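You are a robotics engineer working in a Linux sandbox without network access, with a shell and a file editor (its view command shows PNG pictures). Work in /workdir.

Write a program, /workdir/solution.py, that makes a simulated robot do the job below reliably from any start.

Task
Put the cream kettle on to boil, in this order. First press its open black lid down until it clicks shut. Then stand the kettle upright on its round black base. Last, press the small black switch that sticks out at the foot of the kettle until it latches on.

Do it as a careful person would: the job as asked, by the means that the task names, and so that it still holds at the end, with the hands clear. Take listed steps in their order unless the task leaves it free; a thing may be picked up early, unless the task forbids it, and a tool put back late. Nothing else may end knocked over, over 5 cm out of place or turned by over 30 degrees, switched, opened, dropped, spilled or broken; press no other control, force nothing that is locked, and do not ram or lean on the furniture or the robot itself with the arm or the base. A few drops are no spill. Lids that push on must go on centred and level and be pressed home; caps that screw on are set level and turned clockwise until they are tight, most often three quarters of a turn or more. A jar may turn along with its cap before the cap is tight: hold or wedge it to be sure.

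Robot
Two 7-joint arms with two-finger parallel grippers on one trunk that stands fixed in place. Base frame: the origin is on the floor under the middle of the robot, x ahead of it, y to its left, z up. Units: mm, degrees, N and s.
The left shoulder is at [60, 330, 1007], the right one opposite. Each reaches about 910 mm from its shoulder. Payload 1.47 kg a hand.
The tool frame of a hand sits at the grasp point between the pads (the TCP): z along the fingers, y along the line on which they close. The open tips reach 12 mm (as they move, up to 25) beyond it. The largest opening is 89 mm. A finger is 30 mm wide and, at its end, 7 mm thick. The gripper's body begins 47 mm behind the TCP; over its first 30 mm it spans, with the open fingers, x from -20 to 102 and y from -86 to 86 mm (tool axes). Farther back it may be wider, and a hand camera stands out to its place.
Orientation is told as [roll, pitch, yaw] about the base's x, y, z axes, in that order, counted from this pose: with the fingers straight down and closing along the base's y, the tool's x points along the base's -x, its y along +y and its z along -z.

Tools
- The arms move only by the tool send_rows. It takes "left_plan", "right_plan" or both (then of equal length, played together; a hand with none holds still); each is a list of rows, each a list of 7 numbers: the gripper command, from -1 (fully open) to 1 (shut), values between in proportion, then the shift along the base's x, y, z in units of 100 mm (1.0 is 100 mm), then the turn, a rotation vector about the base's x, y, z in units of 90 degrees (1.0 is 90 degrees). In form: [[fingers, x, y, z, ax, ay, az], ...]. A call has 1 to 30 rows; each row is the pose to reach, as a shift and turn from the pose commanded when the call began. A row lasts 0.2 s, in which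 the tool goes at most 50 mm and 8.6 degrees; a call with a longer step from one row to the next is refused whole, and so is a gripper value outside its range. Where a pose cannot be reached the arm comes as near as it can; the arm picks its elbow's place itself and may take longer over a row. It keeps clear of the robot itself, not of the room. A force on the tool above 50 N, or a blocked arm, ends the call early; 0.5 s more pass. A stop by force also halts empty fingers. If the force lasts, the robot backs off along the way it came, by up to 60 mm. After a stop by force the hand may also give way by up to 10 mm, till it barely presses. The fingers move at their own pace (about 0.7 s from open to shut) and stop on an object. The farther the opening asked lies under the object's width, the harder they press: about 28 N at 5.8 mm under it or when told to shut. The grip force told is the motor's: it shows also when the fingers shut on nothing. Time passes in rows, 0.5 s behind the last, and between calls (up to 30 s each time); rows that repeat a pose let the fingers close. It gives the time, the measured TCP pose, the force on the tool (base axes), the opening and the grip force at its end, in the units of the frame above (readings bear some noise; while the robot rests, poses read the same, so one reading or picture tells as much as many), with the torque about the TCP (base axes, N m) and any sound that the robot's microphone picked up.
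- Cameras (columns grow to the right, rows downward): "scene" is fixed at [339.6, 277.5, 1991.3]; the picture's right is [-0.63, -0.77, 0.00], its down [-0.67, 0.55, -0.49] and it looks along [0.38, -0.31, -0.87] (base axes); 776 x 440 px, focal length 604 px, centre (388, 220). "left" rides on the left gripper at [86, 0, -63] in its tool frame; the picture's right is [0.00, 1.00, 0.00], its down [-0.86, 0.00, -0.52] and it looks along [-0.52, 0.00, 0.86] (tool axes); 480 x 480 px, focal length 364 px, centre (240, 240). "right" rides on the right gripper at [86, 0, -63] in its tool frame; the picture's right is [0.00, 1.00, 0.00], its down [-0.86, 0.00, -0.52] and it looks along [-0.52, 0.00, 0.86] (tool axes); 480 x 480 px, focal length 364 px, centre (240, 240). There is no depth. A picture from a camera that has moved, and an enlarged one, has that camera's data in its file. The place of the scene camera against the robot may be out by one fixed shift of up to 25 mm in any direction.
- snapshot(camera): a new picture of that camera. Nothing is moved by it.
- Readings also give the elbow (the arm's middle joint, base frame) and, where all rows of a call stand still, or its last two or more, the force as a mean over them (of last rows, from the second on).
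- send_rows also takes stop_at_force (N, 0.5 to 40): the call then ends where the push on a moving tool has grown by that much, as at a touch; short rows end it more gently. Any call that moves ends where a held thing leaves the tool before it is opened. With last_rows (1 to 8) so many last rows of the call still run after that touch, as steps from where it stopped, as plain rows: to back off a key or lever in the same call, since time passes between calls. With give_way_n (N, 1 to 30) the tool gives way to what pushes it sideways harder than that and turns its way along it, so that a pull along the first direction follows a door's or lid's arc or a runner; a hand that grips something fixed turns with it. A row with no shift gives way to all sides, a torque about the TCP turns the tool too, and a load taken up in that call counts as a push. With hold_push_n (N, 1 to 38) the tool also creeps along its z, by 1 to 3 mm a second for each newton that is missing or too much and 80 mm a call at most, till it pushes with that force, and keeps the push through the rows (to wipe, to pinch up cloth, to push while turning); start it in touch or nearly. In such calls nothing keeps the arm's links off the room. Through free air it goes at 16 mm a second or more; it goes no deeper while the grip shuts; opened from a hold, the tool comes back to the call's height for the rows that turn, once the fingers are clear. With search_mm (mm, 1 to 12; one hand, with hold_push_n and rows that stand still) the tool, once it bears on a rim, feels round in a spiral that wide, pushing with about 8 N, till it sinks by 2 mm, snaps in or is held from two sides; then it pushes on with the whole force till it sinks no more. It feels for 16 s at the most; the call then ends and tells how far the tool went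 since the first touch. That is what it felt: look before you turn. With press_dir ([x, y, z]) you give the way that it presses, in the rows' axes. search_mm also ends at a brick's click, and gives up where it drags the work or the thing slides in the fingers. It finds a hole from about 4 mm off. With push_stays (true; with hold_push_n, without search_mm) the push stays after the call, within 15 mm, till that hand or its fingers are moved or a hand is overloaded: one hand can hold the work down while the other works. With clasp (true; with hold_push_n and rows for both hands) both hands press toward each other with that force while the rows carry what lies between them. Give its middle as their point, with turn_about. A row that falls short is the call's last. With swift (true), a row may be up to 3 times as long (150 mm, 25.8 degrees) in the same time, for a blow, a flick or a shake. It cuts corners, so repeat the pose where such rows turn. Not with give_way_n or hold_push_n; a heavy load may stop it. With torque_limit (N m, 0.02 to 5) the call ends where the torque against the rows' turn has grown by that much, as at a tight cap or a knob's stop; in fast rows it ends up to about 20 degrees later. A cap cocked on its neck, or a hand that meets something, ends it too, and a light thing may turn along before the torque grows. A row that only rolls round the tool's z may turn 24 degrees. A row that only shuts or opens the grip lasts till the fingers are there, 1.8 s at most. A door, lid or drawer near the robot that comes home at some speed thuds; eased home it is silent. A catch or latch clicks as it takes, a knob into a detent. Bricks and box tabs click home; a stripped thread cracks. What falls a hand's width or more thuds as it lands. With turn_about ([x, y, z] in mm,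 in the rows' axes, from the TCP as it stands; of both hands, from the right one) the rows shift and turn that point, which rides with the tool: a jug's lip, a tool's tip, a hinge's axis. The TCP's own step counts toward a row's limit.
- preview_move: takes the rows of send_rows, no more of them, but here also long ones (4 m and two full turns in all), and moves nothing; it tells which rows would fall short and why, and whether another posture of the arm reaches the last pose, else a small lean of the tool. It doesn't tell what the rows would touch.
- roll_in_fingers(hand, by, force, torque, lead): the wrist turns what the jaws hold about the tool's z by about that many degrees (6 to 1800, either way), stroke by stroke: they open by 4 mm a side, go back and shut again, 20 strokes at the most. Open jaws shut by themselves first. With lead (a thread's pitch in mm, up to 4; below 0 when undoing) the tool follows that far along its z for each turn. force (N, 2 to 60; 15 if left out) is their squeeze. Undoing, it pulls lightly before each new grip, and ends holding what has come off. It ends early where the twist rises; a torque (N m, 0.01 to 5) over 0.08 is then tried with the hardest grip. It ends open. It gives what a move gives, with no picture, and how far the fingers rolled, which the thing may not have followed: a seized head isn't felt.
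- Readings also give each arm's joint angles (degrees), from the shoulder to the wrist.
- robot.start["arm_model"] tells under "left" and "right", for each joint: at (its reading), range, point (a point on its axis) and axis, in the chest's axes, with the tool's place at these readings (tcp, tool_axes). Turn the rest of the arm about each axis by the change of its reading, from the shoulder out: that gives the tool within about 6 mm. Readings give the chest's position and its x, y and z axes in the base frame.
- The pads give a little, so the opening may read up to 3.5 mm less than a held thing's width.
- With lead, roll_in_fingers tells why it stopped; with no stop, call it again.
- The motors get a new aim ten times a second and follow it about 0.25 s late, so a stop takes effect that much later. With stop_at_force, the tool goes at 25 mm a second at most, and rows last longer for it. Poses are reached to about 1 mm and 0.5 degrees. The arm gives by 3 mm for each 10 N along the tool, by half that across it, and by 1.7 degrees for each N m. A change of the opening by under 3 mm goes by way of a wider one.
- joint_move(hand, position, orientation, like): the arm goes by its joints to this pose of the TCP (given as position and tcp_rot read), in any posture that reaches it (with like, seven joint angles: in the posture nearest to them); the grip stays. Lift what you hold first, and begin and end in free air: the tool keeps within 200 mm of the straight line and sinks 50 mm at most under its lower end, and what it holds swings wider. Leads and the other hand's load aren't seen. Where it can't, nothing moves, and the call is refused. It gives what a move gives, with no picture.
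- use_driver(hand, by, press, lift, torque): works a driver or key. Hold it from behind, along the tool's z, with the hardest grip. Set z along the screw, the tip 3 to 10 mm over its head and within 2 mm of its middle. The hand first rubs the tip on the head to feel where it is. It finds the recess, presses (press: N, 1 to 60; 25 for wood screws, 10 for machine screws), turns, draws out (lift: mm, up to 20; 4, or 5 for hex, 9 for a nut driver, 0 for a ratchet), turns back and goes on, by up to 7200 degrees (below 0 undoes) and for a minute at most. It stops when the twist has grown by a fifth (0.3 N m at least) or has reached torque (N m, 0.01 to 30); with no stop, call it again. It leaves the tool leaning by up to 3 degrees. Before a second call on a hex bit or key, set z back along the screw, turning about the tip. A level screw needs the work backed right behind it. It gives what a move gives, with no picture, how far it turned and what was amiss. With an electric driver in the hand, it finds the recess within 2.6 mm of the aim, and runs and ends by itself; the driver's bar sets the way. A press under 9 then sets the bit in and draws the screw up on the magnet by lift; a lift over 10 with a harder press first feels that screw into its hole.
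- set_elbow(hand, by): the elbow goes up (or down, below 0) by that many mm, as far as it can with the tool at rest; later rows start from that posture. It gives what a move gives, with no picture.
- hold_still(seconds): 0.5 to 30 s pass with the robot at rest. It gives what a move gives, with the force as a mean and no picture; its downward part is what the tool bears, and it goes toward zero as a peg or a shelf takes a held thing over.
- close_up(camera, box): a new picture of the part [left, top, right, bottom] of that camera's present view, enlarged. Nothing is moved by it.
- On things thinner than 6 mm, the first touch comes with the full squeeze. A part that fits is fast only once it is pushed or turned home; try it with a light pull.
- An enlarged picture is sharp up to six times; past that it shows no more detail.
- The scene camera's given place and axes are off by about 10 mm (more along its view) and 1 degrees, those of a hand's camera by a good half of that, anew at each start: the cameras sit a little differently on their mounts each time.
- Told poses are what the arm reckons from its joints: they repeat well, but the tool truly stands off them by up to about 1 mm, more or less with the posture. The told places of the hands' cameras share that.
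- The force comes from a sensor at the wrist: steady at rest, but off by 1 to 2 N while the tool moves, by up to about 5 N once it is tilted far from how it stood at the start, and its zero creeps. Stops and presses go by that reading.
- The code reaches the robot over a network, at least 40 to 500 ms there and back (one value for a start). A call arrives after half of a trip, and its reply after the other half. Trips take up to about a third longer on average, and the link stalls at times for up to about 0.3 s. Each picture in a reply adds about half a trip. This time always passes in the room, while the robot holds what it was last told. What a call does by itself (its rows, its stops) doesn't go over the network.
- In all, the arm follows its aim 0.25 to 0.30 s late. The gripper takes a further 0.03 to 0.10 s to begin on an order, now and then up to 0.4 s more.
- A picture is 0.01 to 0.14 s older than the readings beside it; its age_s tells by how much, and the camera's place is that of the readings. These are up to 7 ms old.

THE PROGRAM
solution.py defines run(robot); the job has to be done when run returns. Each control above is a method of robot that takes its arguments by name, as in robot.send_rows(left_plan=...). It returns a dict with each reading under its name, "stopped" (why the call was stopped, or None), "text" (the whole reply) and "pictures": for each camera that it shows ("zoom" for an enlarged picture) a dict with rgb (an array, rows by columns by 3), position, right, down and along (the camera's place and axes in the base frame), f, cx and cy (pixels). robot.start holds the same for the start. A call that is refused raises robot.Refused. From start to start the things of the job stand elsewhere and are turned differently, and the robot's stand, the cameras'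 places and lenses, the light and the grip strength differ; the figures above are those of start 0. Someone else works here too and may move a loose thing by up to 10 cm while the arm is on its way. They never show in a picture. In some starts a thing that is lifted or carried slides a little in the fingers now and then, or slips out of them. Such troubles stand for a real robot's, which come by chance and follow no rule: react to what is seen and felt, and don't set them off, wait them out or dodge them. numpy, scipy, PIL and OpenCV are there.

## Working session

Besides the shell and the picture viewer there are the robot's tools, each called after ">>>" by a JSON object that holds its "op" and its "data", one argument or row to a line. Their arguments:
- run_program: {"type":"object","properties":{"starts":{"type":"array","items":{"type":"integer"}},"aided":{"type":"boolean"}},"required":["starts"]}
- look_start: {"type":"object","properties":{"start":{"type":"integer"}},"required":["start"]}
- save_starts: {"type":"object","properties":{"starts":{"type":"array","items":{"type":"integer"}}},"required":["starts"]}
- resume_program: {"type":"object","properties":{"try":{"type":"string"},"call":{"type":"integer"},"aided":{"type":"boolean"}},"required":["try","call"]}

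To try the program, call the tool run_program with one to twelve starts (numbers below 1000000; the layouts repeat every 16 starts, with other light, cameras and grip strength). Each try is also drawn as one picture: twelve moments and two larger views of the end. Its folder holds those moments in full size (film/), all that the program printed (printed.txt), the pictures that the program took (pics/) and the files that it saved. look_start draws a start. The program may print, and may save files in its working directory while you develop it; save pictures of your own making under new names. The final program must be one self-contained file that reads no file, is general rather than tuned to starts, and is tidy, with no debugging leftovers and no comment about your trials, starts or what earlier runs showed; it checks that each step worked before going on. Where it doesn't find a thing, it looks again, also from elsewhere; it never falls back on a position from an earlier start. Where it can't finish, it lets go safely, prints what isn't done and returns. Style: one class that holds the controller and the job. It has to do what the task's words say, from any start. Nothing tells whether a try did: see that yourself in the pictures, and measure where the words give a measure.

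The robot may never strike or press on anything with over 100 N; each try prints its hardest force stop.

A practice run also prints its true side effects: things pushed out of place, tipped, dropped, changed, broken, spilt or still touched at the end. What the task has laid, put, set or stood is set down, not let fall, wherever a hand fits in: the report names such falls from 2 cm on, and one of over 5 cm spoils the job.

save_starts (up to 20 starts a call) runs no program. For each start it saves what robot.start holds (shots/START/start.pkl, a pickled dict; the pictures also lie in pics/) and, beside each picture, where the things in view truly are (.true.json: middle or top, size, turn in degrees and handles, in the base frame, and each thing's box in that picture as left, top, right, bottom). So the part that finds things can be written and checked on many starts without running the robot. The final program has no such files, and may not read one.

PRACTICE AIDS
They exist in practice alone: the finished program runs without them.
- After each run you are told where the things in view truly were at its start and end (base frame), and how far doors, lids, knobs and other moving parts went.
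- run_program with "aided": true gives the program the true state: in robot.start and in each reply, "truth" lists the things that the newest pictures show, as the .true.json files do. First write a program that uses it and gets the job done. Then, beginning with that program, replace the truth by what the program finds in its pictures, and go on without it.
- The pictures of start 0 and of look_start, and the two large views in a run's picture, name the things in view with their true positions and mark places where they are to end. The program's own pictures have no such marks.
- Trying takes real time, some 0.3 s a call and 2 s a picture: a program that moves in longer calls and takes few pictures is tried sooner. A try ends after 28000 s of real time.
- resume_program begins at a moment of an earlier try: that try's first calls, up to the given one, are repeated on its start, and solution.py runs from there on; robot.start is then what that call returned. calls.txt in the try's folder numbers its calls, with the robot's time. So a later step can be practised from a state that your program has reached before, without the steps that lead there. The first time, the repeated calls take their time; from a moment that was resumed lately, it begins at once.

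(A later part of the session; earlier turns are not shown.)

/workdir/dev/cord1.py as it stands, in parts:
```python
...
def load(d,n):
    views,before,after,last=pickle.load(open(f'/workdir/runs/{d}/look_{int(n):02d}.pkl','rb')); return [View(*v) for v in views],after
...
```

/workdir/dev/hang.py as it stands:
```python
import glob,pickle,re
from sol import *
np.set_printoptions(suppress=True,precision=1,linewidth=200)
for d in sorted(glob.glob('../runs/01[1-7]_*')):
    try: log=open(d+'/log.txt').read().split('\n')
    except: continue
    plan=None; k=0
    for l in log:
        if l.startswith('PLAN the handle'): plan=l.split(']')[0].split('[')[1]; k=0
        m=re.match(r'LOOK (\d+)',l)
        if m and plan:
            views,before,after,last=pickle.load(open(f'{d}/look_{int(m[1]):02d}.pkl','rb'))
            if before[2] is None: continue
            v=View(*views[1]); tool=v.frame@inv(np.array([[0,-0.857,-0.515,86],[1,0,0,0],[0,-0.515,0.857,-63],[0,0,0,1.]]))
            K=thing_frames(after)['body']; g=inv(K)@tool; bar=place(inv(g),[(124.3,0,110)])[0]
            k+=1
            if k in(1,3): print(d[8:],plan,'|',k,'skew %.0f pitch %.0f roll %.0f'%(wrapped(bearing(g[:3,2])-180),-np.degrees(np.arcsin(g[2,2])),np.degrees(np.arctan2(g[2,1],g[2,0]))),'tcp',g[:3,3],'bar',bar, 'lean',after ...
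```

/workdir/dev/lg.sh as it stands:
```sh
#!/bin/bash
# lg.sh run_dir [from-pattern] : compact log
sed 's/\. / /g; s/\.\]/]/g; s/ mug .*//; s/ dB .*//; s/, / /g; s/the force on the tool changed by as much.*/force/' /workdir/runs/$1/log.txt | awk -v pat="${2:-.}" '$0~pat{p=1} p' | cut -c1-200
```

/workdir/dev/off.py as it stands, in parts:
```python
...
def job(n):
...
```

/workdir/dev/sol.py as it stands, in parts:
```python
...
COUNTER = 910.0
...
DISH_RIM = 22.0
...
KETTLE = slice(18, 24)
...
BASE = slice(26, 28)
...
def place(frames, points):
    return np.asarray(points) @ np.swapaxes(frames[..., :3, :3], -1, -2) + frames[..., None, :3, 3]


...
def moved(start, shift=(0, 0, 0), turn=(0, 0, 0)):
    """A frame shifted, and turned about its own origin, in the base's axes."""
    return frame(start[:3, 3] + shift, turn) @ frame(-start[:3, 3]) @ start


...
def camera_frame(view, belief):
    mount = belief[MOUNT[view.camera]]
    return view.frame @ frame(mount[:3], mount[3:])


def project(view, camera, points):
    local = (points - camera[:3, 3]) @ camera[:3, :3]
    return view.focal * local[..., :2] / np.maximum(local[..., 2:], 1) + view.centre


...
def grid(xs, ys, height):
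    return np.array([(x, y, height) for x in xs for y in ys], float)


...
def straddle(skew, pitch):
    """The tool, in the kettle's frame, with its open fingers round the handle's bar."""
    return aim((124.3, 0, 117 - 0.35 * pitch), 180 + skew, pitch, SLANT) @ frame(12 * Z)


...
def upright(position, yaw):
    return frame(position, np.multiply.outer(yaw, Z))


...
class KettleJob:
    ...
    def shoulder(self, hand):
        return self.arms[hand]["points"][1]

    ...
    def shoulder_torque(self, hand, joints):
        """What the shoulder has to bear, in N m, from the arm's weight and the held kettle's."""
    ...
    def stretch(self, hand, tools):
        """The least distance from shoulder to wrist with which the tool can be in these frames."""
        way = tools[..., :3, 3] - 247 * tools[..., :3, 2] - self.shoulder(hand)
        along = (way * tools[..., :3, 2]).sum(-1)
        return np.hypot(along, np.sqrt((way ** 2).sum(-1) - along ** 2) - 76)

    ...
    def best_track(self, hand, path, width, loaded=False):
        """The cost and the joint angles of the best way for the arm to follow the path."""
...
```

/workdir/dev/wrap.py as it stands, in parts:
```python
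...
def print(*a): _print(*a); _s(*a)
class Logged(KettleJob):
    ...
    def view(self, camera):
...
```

View /tmp/s.png

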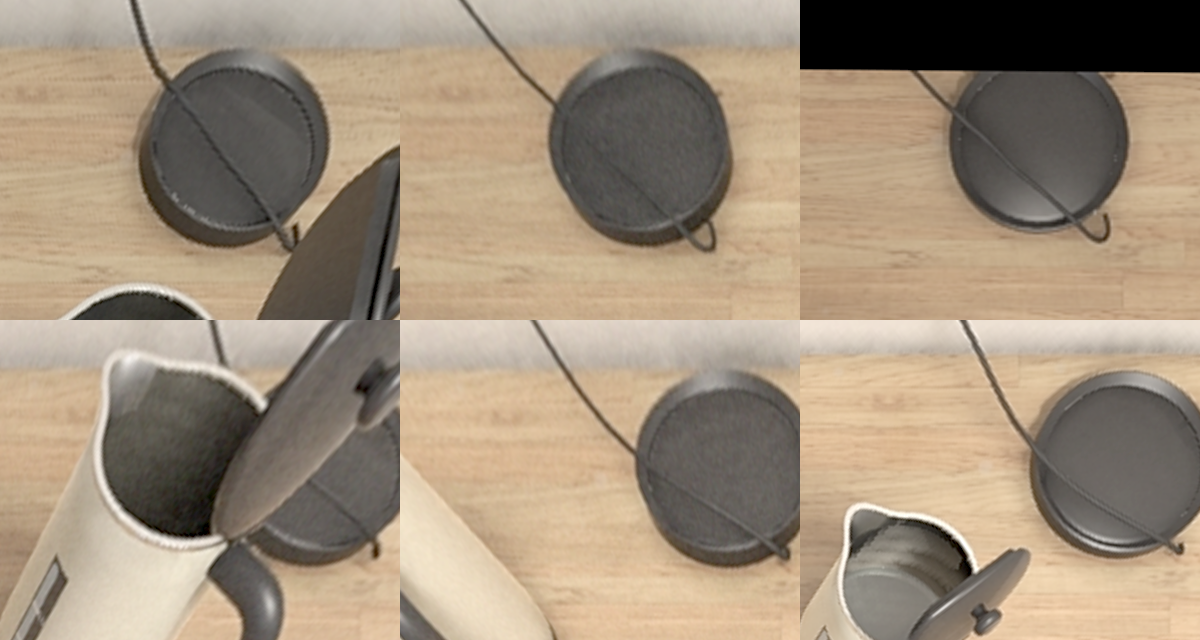

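```bash
cd /workdir/dev && cat cord1.py; ls ../shots | tr '\n' ' '; grep -h -o '"name": "kettle base cord"[^}]*' ../shots/*/pics/*scene*.true.json | head -3; ./lg.sh 017_start23 "PLAN the handle" | grep -v "^ *[0-9]* \(set_width\|jm\)" | cut -c1-170 | head -30
```

```text
import sys,pickle,time
from sol import *
from PIL import Image, ImageDraw
def load(d,n):
    views,before,after,last=pickle.load(open(f'/workdir/runs/{d}/look_{int(n):02d}.pkl','rb')); return [View(*v) for v in views],after
def ridge(view,dist):
    red=cv2.GaussianBlur(view.rgb[...,0].astype(np.float32),(0,0),0.7)+8
    k=int(2.2*7*view.focal/dist)//2*2+3
    closed=cv2.morphologyEx(red,cv2.MORPH_CLOSE,cv2.getStructuringElement(cv2.MORPH_ELLIPSE,(k,k)))
    return 1-red/closed,closed
if __name__=='__main__':
  rows=[]
  for d,n in (('017_start23',0),('017_start29',0),('017_start22',0)):
    views,b=load(d,n); base=np.array([*b[BASE],COUNTER]); tiles=[]
    g=np.stack(np.meshgrid(np.arange(-170,150,2.5),np.arange(-160,280,2.5),np.arange(2,150,2.5),indexing='ij'),-1)+base
    E=[]
    for v in views:
        cam=camera_frame(v,b); r,_=ridge(v,norm(base-cam[:3,3])); u=project(v,cam,g)
        E.append(map_coordinates(r,[u[...,1]-.5,u[...,0]-.5],order=1))
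        c=project(v,cam,base+(20,40,30)); h=int(190*v.focal/norm(base-cam[:3,3]))
        tiles.append(Image.fromarray(np.clip(r*500,0,255).astype(np.uint8)).crop((int(c[0])-h,int(c[1])-h,int(c[0])+h,int(c[1])+h)).resize((320,320)).convert('RGB'))
    e=np.min(E,0)
    for ax in (2,0):
        m=np.clip(e.max(ax)*900,0,255).astype(np.uint8); m=m[::-1,::-1] if ax==2 else m.T[::-1,::-1]
        im=Image.fromarray(m).resize((m.shape[1]*2,m.shape[0]*2)).convert('RGB')
        if ax==2: cx,cy=280/2.5*2,150/2.5*2; ImageDraw.Draw(im).ellipse((cx-72,cy-72,cx+72,cy+72),outline=(255,0,0))
        tiles.append(im)
    row=Image.new('RGB',(320*3+352*2,320)); x=0
    for t in tiles: row.paste(t,(x,0)); x+=t.size[0]
    rows.append(np.array(row))
    pts=g[e>0.12]-base; w=e[e>0.12]
    print(d,[ (y,*np.round(pts[(abs(pts[:,1]-y)<3)][w[(abs(pts[:,1]-y)<3)].argmax()][[0,2]]).astype(int).tolist()) for y in range(-120,240,20) if (abs(pts[:,1]-y)<3).any()])
  Image.fromarray(np.vstack(rows)).save('/tmp/s.png')
0 1 10 11 12 13 14 15 2 3 4 5 6 7 8 9 PLAN the handle right [-68 17 -23] [23 59 69 70 -122 113 148] [-19 63 67 67 -131 62 133] gap 36 agil 78 tq 46.4
LOOK 3 K [790.3 120.3 910.1 -0 0 -143.6] [0.1 0.9] off 315.1 ag 0.93 0.95 0.58 0.89 0.91 fits 2 err [0.2 0.8 -0.1 0 0.2 0.2] true -0.0 0.0
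39 pick_up r t 84.9 [656 68 1033] F [0.9 -0.6 0.6] w 88.8 0.0
LOOK 4 K [790.1 120.2 910 -0 0 -143.6] [0.3 2.4] off 315.1 ag 0.91 0.89 0.75 0.84 0.94 fits 1 err [0 0.7 -0.1 0 0.2 0.3] true -0.0 0.0
44 pick_up r t 90.6 [699 40 1017] F [0.7 -0.4 0.4] w 79.9 0.1
LOOK 5 K [790.4 119.8 909.9 -0 0 -143.6] [-0.3 5.1] off 314.8 ag 0.81 0.77 0.75 0.77 0.92 fits 1 err [0.4 0.2 -0.3 0 0.2 0.3] true -0.0 0.0
48 pick_up r t 92.9 [701 40 1018] F [1.1 -0.3 0.8] w 79.9 0.0
50 pick_up r t 95.5 [701 40 1029] F [1.6 0.5 -1.4] w 67.7 0.1
52 pick_up r t 100.4 [701 41 1066] F [0.5 -0.2 -13.4] w 59.3 9.5 gap 170 agil 76 tq 45.2
LOOK 6 K [775.1 136.5 945.7 2.6 2.3 -136] [-0.4 2.7] off 337.5 ag 0.89 0.83 0.80 0.93 0.88 fits 1 err [0 0.2 -0.9 -0.1 0.2 0.6] true -0.0 -0.0
56 glide r t 102.9 [696 46 1067] F [0.2 -0.6 -13.0] w 59.3 9.5 gap 159 agil 78 tq 45.3
57 glide r t 105.9 [785 -68 1068] F [0.7 -0.7 -13.4] w 59.3 9.2 gap 158 agil 94 tq 43.1
LOOK 7 K [846 36.6 946 1.2 1.9 -127.6] [-0.1 1.5] off 215.0 ag 0.92 0.92 0.78 0.93 0.91 fits 1 err [0.4 -0.4 -0.2 -0.2 0 0.1] true -0.0 0.0
61 glide r t 109.5 [781 -66 1068] F [0.9 -0.3 -13.5] w 59.3 10.2 gap 151 agil 97 tq 42.7
62 glide r t 114.7 [925 -238 1068] F [0.3 0.4 -13.4] w 59.5 9.6 gap 51 agil 61 tq 49.5
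LOOK 8 K [941.5 -114.4 947.1 1.9 5 -108] [-0.4 0.6] off 77.2 ag 0.92 0.89 0.76 0.93 0.66 fits 12 err [0.8 -1.1 -0.8 -0.6 -0 -0] true -0.0 -0.0
Setback: the right arm cannot follow its path safely
66 glide r t 133.7 [780 -68 1070] F [0.9 -1.0 -12.9] w 59.5 10.0 gap 129 agil 62 tq 48.8
67 put_down r t 138.3 [780 -68 1032] F [0.3 -1.1 -6.6] w 59.3 10.1 gap 96 agil 67 tq 48.7 ['stopped in row 20 (right hand): force
LOOK 9 K [849.9 32.3 909.9 -0 0 -130] [-0.5 1.9] off 241.7 ag 0.89 0.83 0.80 0.88 0.86 fits 1 err [1.2 -0.4 -0 -0.2 -0.2 0.4] true -0.0 0.0
72 put_down r t 143.5 [778 -68 1019] F [0.9 -0.5 0.8] w 68.4 0.0
74 withdraw r t 150.1 [712 -7 1030] F [0.7 -0.4 0.6] w 80.4 0.0
LOOK 10 K [850.1 32.3 909.9 -0 -0 -130.2] [-0.3 1.7] off 241.6 ag 0.93 0.93 0.76 0.87 0.80 fits 1 err [1.4 -0.5 -0 -0.2 -0.2 0.2] true -0.0 0.0
PLAN the handle right [-61 17 -17] [-22 37 73 107 -118 71 152] [-12 70 60 46 -126 45 123] gap 32 agil 52 tq 49.7
83 trim_elbow r t 163.0 [678 -44 1049] F [0.3 -0.6 0.6] w 88.8 0.1 gap 153 agil 136 tq 25.0 -62.87423128286173
LOOK 11 K [849.7 33.1 910.2 0 0 -130.1] [-0.7 1.2] off 242.2 ag 0.95 0.96 0.62 0.94 0.86 fits 1 err [1 0.3 0.3 -0.1 -0.2 0.3] true -0.0 0.0
87 pick_up r t 167.5 [730 -54 1034] F [0.4 -1.1 0.8] w 88.8 0.1
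LOOK 12 K [849.7 33.1 910 -0 -0 -130.2] [-0.4 1.4] off 241.7 ag 0.91 0.90 0.72 0.86 0.87 fits 1 err [1 0.3 0.1 -0.2 -0.2 0.2] true -0.0 0.0
92 pick_up r t 172.9 [781 -64 1017] F [0.4 -0.7 0.5] w 79.9 0.0
LOOK 13 K [849.6 32.7 909.8 -0 0 -130.1] [-0.5 2.4] off 241.3 ag 0.89 0.86 0.72 0.82 0.84 fits 1 err [0.9 -0.1 -0.1 -0.2 -0.2 0.3] true -0.0 0.0
```

```bash
cd /workdir/dev && ./lg.sh 029_start29 | cut -c1-175 | tail -28; grep -o "dB .*" ../runs/029_start29/log.txt | cut -c1-20 | tail -7 | tr '\n' ' '; ./lg.sh 030_start29 | cut -c1-175 | tail
```

```text
PLAN the switch right [-3 30] [62 38 -47 90 -29 11 64] [52 46 -40 79 -25 11 61] gap 57 agil 75 tq 45.2
3 set_width r t 230.9 [815 -113 1063] F [-0.9 -0.1 0.4] w 0.0 19.6
LOOK 0 K [948.6 -28.2 930 2.8 1.7 -122.4] [-0.1 2.7] off 8.1 ag 0.94 0.97 0.79 0.78 0.91 fits 1 err [0.3 0.1 -0.2 -0.1 0.1 -0] true -0.0 0.0
9 switch_on r t 240.9 [823 -24 1000] F [-0.5 -0.1 0.2] w 0.0 19.5
LOOK 1 K [948.4 -28.3 930.2 2.7 1.6 -122.5] [-0.1 1] off 8.2 ag 0.97 0.98 0.79 0.76 0.89 fits 1 err [0.1 0 -0 -0.2 -0 -0.1] true -0.0 0.0
13 switch_on r t 247.3 [823 -24 972] F [-1.9 -1.2 6.9] w 0.0 17.9 ['heard: click']
14 switch_on r t 248.7 [822 -24 990] F [-0.7 -0.2 0.3] w 0.0 19.6
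15 withdraw r t 254.7 [727 -20 1070] F [-0.9 0.3 0.3] w 0.0 19.6
LOOK 2 K [948.3 -27.8 930.3 2.9 1.4 -122.1] [-0.1 15.7] off 8.1 ag 0.93 0.98 0.79 0.73 0.92 fits 1 err [-0 0.7 0.2 -0 0 -0.1] true -0.0 14.0
Truesed: can't read /workdir/runs/029_start29/log.txt: No such file or directory
grep: ../runs/029_start29/log.txt: No such file or directory
```

```bash
cd /workdir/dev && for r in 025 026 027; do echo == $r; grep -E "LOOK|put_down" ../runs/${r}_start29/log.txt | sed 's/\. / /g; s/\.\]/]/g; s/ mug .*//; s/ag .*err/err/' | cut -c1-170 | tail -9; done; ls ../runs/029_start29; tail -5 ../runs/029_start29/printed.txt | cut -c1-200
```

```text
== 025
== 026
== 027
LOOK 3 K [621.7 152.3 946.1 0.5 0.9 -100.3] [-0.7 1.9] off 375.7 err [0.1 -0.6 0.1 -0.2 0.4 -0.3] true -0.0 0.0 dB [1.5 -0.2]
LOOK 4 K [743.4 -45.3 971.4 -0.2 0.6 -122.2] [-0.3 1.3] off 206.7 err [0.4 -0.2 -0.1 0.1 -0.2 0.1] true -0.0 0.0 dB [1.6 -0.2]
LOOK 5 K [950.6 -32.2 972.1 0 -0 -120.2] [-0.2 2.1] off 1.7 err [-0.9 -0.3 0.1 0.2 0.4 0.1] true -0.0 0.0 dB [1.2 -0.1]
LOOK 6 K [949.4 -31.4 954.5 -0.2 0.1 -120.2] [-0.3 1.9] off 0.2 err [-0.7 -0.4 0.2 0.2 0.5 -0.2] true -0.0 0.0 dB [1.3 -0.3]
LOOK 7 K [948.4 -31.5 943.8 0.1 0.3 -119.8] [-0.2 2.2] off 2.2 err [-1.1 -0.5 -0.1 0.2 0.6 0.1] true -0.0 0.0 dB [0.4 -0.6]
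50 put_down r t 210.7 [899 -142 1046] F [-0.3, 0.2, -9.9] w 57.2 6.2 gap 55 agil 56 tq 48.3 ['stopped in row 11 (right hand): the force on the tool changed by as much as'
LOOK 8 K [947.6 -27.8 930.5 2.7 2.5 -123.1] [-0.3 2] off 6.2 err [-0.5 -0.3 0.4 0.2 0.3 0.2] true -0.0 0.0 dB [1.2 -1.1]
55 put_down r t 217.1 [894 -142 1030] F [-0.8, 0.3, 0.5] w 68.0 0.1
LOOK 9 K [949.4 -27.6 930.6 3.2 1 -122.9] [-0.3 1] off 5.1 err [0.9 0.2 0.5 0.2 -0.4 0.3] true -0.0 0.0 dB [1.7 -1]
calls.txt
film
film.png
pics
printed.txt
solution.py
  File "solution.py", line 1400, in choose
    p = super().choose(what, width, options, loaded); c = p.choice
  File "solution.py", line 1199, in choose
    raise RuntimeError(f"no hand can get at {what}")
RuntimeError: no hand can get at cord
```

```bash
cd /workdir/dev && python hang.py | cut -c1-120
```

```text
013_start18 -75 17 -17 | 1 skew -79 pitch 15 roll -40 tcp [120.8  10.9 119.7] bar [-8.5  9.  -8.4] lean [2.1 1.3]
013_start18 -75 17 -17 | 3 skew -86 pitch 12 roll -40 tcp [121.6  11.4 120.8] bar [-8.7  9.9 -9. ] lean [0.4 1.2]
013_start20 -82 17 -6 | 1 skew -84 pitch 17 roll -40 tcp [120.1  10.  121. ] bar [-8.4 11.  -6.8] lean [-0.2  2.4]
013_start20 -82 17 -6 | 3 skew -77 pitch 16 roll -40 tcp [118.8  13.9 121.1] bar [ -9.9  11.1 -11.1] lean [-0.6 -0.8]
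013_start21 -75 17 -17 | 1 skew -80 pitch 15 roll -41 tcp [120.5  10.3 119.5] bar [-7.7  9.2 -8.1] lean [2.1 1.8]
013_start21 -75 17 -17 | 3 skew -87 pitch 12 roll -40 tcp [120.9  11.4 120.1] bar [-7.5 10.1 -9.2] lean [0.2 0.7]
013_start22 -75 17 5 | 1 skew -76 pitch 17 roll -41 tcp [120.4  11.8 120.7] bar [-9.9  9.7 -8.7] lean [1.2 0.9]
013_start22 -75 17 5 | 3 skew -78 pitch 16 roll -40 tcp [121.3  11.5 121. ] bar [-10.2   9.5  -8.4] lean [-0.2  0.5]
013_start23 -68 17 -16 | 1 skew -76 pitch 14 roll -40 tcp [119.8  10.3 120.2] bar [-8.4  9.5 -8.3] lean [2.6 2.4]
013_start23 -68 17 -16 | 3 skew -72 pitch 9 roll -39 tcp [181.3 235.2 119.3] bar [-111.9  -70.7 -202.8] lean [1.6 2.2]
013_start24 -75 17 -7 | 1 skew -79 pitch 15 roll -39 tcp [120.3   9.6 122.4] bar [-9.9 10.8 -6.8] lean [-0.  4.]
013_start24 -75 17 -7 | 3 skew -87 pitch 12 roll -39 tcp [122.1  10.5 120.8] bar [-8.8  9.3 -8.2] lean [-0.   1.1]
017_start22 -75 23 -2 | 1 skew -79 pitch 22 roll -41 tcp [121.   12.2 116.8] bar [-7.7  7.9 -9.2] lean [1.3 1.2]
017_start22 -75 23 -2 | 3 skew -82 pitch 17 roll -40 tcp [121.8  13.6 120.5] bar [-10.2   9.6 -10.3] lean [-0.5  1.6]
017_start23 -68 17 -23 | 1 skew -76 pitch 14 roll -40 tcp [119.9  10.2 121. ] bar [-9.  10.  -7.9] lean [2.6 2.3]
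017_start23 -68 17 -23 | 3 skew -95 pitch 6 roll -40 tcp [122.9  11.6 122.4] bar [ -8.8  10.6 -10. ] lean [1.9 5. ]
017_start23 -61 17 -17 | 1 skew -72 pitch 12 roll -41 tcp [119.5   8.7 121.9] bar [-9.2 10.2 -7.1] lean [2.2 5.2]
017_start23 -61 17 -17 | 1 skew -72 pitch 12 roll -41 tcp [120.    8.9 121.8] bar [-9.4  9.9 -7.2] lean [0.4 5.7]
017_start23 -61 17 -17 | 1 skew -53 pitch 4 roll -38 tcp [121.1   3.8 125. ] bar [-11.8   9.7  -3.9] lean [-0.2 14.1]
017_start23 -61 17 -17 | 1 skew -73 pitch 11 roll -41 tcp [119.5   9.4 121.6] bar [-8.8 10.3 -7.9] lean [0.3 6.3]
017_start23 -61 17 -17 | 1 skew -71 pitch 11 roll -41 tcp [120.4   7.3 121.6] bar [-8.9  9.5 -5.8] lean [-0.8  5.8]
017_start23 -61 17 -24 | 1 skew -69 pitch 12 roll -42 tcp [119.3   8.7 120.8] bar [-8.4  9.5 -7.6] lean [-2.1  5.5]
017_start28 -75 23 -20 | 1 skew -77 pitch 23 roll -41 tcp [121.4  12.4 116.8] bar [-8.5  7.3 -9.1] lean [0.6 1.1]
017_start28 -75 23 -20 | 3 skew -78 pitch 16 roll -40 tcp [119.6  16.5 120.6] bar [-10.6  10.5 -13.6] lean [2.1 5.3]
017_start29 -61 17 -18 | 1 skew -70 pitch 11 roll -41 tcp [119.9   8.  120.1] bar [-7.9  8.7 -7. ] lean [-1.3  6.3]
017_start29 -61 17 -18 | 1 skew -73 pitch 11 roll -40 tcp [119.3  10.1 121.4] bar [-9.  10.  -8.8] lean [-1.8  6.6]
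017_start29 -61 17 -18 | 1 skew -71 pitch 11 roll -41 tcp [119.9   9.9 120.4] bar [-8.7  8.8 -8.5] lean [-3.3  5.2]
017_start29 -61 23 -18 | 1 skew -66 pitch 20 roll -42 tcp [119.9   9.8 115.1] bar [-6.2  5.7 -8.4] lean [-3.1  2.4]
017_start29 -61 23 -18 | 1 skew -68 pitch 20 roll -42 tcp [119.7  10.1 115.8] bar [-6.5  6.5 -8.4] lean [-0.9  3.4]
017_start29 -61 23 -18 | 1 skew -68 pitch 19 roll -42 tcp [120.2   9.7 116.4] bar [-7.   6.4 -7.9] lean [-1.6  3.8]
017_start29 -61 23 -18 | 1 skew -71 pitch 17 roll -41 tcp [119.5  10.4 118.3] bar [-7.7  8.3 -8.5] lean [-3.7  5.3]
017_start29 -61 23 -18 | 1 skew -70 pitch 18 roll -41 tcp [119.9  10.1 117.8] bar [-7.7  7.6 -8. ] lean [-3.   4.6]
017_start29 -61 23 -18 | 1 skew -64 pitch 20 roll -42 tcp [119.9  11.2 117.8] bar [-9.1  6.9 -8.6] lean [-2.2  2.2]
017_start29 -61 23 -18 | 1 skew -67 pitch 19 roll -42 tcp [120.2  10.  115.9] bar [-6.8  6.1 -8.3] lean [-2.6  2.9]
017_start29 -61 23 -18 | 1 skew -68 pitch 20 roll -42 tcp [120.3  10.1 115.3] bar [-6.6  5.7 -8.4] lean [-1.9  2.9]
017_start29 -61 23 -18 | 1 skew -63 pitch 20 roll -42 tcp [118.2  11.6 120. ] bar [-10.2   9.5  -8.8] lean [-2.4  2.5]
017_start29 -61 23 -18 | 1 skew -67 pitch 19 roll -42 tcp [120.5   9.6 115. ] bar [-6.2  5.3 -8. ] lean [-3.6  2.2]
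```

```bash
cd /workdir/dev && cat > cord2.py <<'E'
from cord1 import *
import glob
def line_on_dish(view, belief):
    chords = grid(range(-64, 65, 2), range(-40, 41, 4), DISH_RIM)
    points = place(upright((*belief[BASE], COUNTER), np.arange(0, 180, 4)), chords)
    u, v = np.moveaxis(project(view, camera_frame(view, belief), points) - 0.5, -1, 0)
    grey = map_coordinates(view.rgb.mean(2), [v, u], order=1).reshape(45, 65, 21) + 5
    dip = 1 - grey[:, 3:-3] / np.minimum(grey[:, :-6], grey[:, 6:])
    return np.median(dip, axis=2).max()
for d in sorted(glob.glob('../runs/01[1-7]_*')):
    d=d[8:]; s=d
    for n in (0,2,3,6,7):
        try: views,b=load(d,n)
        except Exception: continue
        s+=' | '+' '.join('%2.0f'%(100*line_on_dish(v,b)) for v in views)
    print(s)
E
python cord2.py
```

```text
011_start0 |  2  1  3 |  2  0  3 |  2  0  2 | 12  0  3 |  1  2 11
012_start17 |  2  1  2 |  0  0  3 |  9  0  2 | 12  0  2 |  1  1  2
012_start19 |  7  2  2 |  1  0  2 |  4  3  1 |  3  0  1 |  4 31  1
013_start18 |  3  1  2 |  2  0  1 |  1 44  2 |  2  3  2 |  2  2  2
013_start20 |  2  1  2 |  0  0  3 |  9  0  3 |  2  0  3 | 12  0  4
013_start21 |  3  4  3 |  2  3  2 |  3 33  3 |  4  5  3 |  3 17  3
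013_start22 |  1  1  2 |  0 18  2 |  2  4  2 | 24  0  2 | 24  1  1
013_start23 | 12  5 14 | 17  6 12 |  7 39 12 | 10 41 13 |  1 31  1
013_start24 | 64  3  1 |  2  0  1 |  3  0  0 |  3  0  1 |  6  2  1
014_start23
015_start22
016_start4
017_start22 |  1  1  1 |  0 21  2 |  3  7  2 | 35  1  2 | 37  1  2
017_start23 | 11  8 14 | 14  8 11 |  9 42 12 | 11 45 13 |  0 25  2
017_start28 | 17  1  1 |  3  0  1 |  3  0  1 |  4  0  1 |  7  0  1
017_start29 | 26  9 10 | 37  0 11 | 36  1 12 | 32 32  9 | 35 38 10
```

```bash
cd /workdir/dev && cat > t.py <<'E'
from off import *
j=job(11); S=j.shoulder('right')
for R in (925,936):
  base=S+R*np.array([np.cos(.25),np.sin(.25),0]); base[2]=910; j.belief[BASE]=base[:2]; j.belief[KETTLE][:2]=(600,300)
  for h in (36,66):
    for skew,pitch in ((-75,17),(-75,23),(-80,20),(-86,14),(-86,20),(-80,27)):
        s=''
        for off in (-35,-28,-21,-14,-7,0):
            g=straddle(skew,pitch); goal=upright(base+17*Z,14.3+off-180-skew)
            path=np.array([moved(goal,(h-17)*Z)@g,goal@g]); c,t=j.best_track('right',path,60,True)
            s+=' %3.0f/%-4s'%(j.stretch('right',path).max(),'%.1f'%j.shoulder_torque('right',t).max() if np.isfinite(c) else '-')
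        print(R,h,skew,pitch,s)
E
python t.py
```

```text
925 36 -75 17  604/45.7 607/45.7 615/46.7 627/49.8 641/-    656/-   
925 36 -75 23  611/45.7 613/46.6 619/49.0 630/48.6 644/-    659/-   
925 36 -80 20  615/46.6 618/47.1 626/47.8 638/-    652/-    668/-   
925 36 -86 14  619/48.9 625/48.5 635/49.9 649/-    664/-    679/-   
925 36 -86 20  624/49.6 629/48.9 638/-    651/-    665/-    681/-   
925 36 -80 27  624/47.5 626/47.6 633/49.5 644/-    658/-    674/-   
925 66 -75 17  609/45.2 611/46.9 618/49.6 630/48.9 643/-    659/-   
925 66 -75 23  616/45.8 618/47.0 624/47.4 634/50.0 648/-    663/-   
925 66 -80 20  620/46.7 622/48.4 630/-    642/-    656/-    671/-   
925 66 -86 14  623/49.4 628/48.1 638/-    651/-    666/-    682/-   
925 66 -86 20  629/48.9 633/49.2 642/-    654/-    668/-    684/-   
925 66 -80 27  630/48.0 632/48.3 639/-    649/-    663/-    679/-   
936 36 -75 17  615/46.6 618/49.3 626/47.5 637/-    652/-    667/-   
936 36 -75 23  622/47.5 624/47.8 630/50.0 641/-    655/-    670/-   
936 36 -80 20  626/49.3 629/48.9 637/-    649/-    663/-    679/-   
936 36 -86 14  630/50.0 635/-    646/-    660/-    675/-    690/-   
936 36 -86 20  635/49.9 640/-    649/-    662/-    676/-    692/-   
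936 36 -80 27  635/49.7 637/-    644/-    655/-    669/-    685/-   
936 66 -75 17  620/46.7 622/47.9 629/-    641/-    654/-    670/-   
936 66 -75 23  627/47.8 628/47.6 635/49.3 645/-    658/-    674/-   
936 66 -80 20  630/48.8 633/49.9 641/-    652/-    666/-    682/-   
936 66 -86 14  634/49.7 639/-    649/-    662/-    677/-    692/-   
936 66 -86 20  640/-    644/-    653/-    665/-    679/-    695/-   
936 66 -80 27  640/50.0 642/-    649/-    660/-    674/-    690/-   
```

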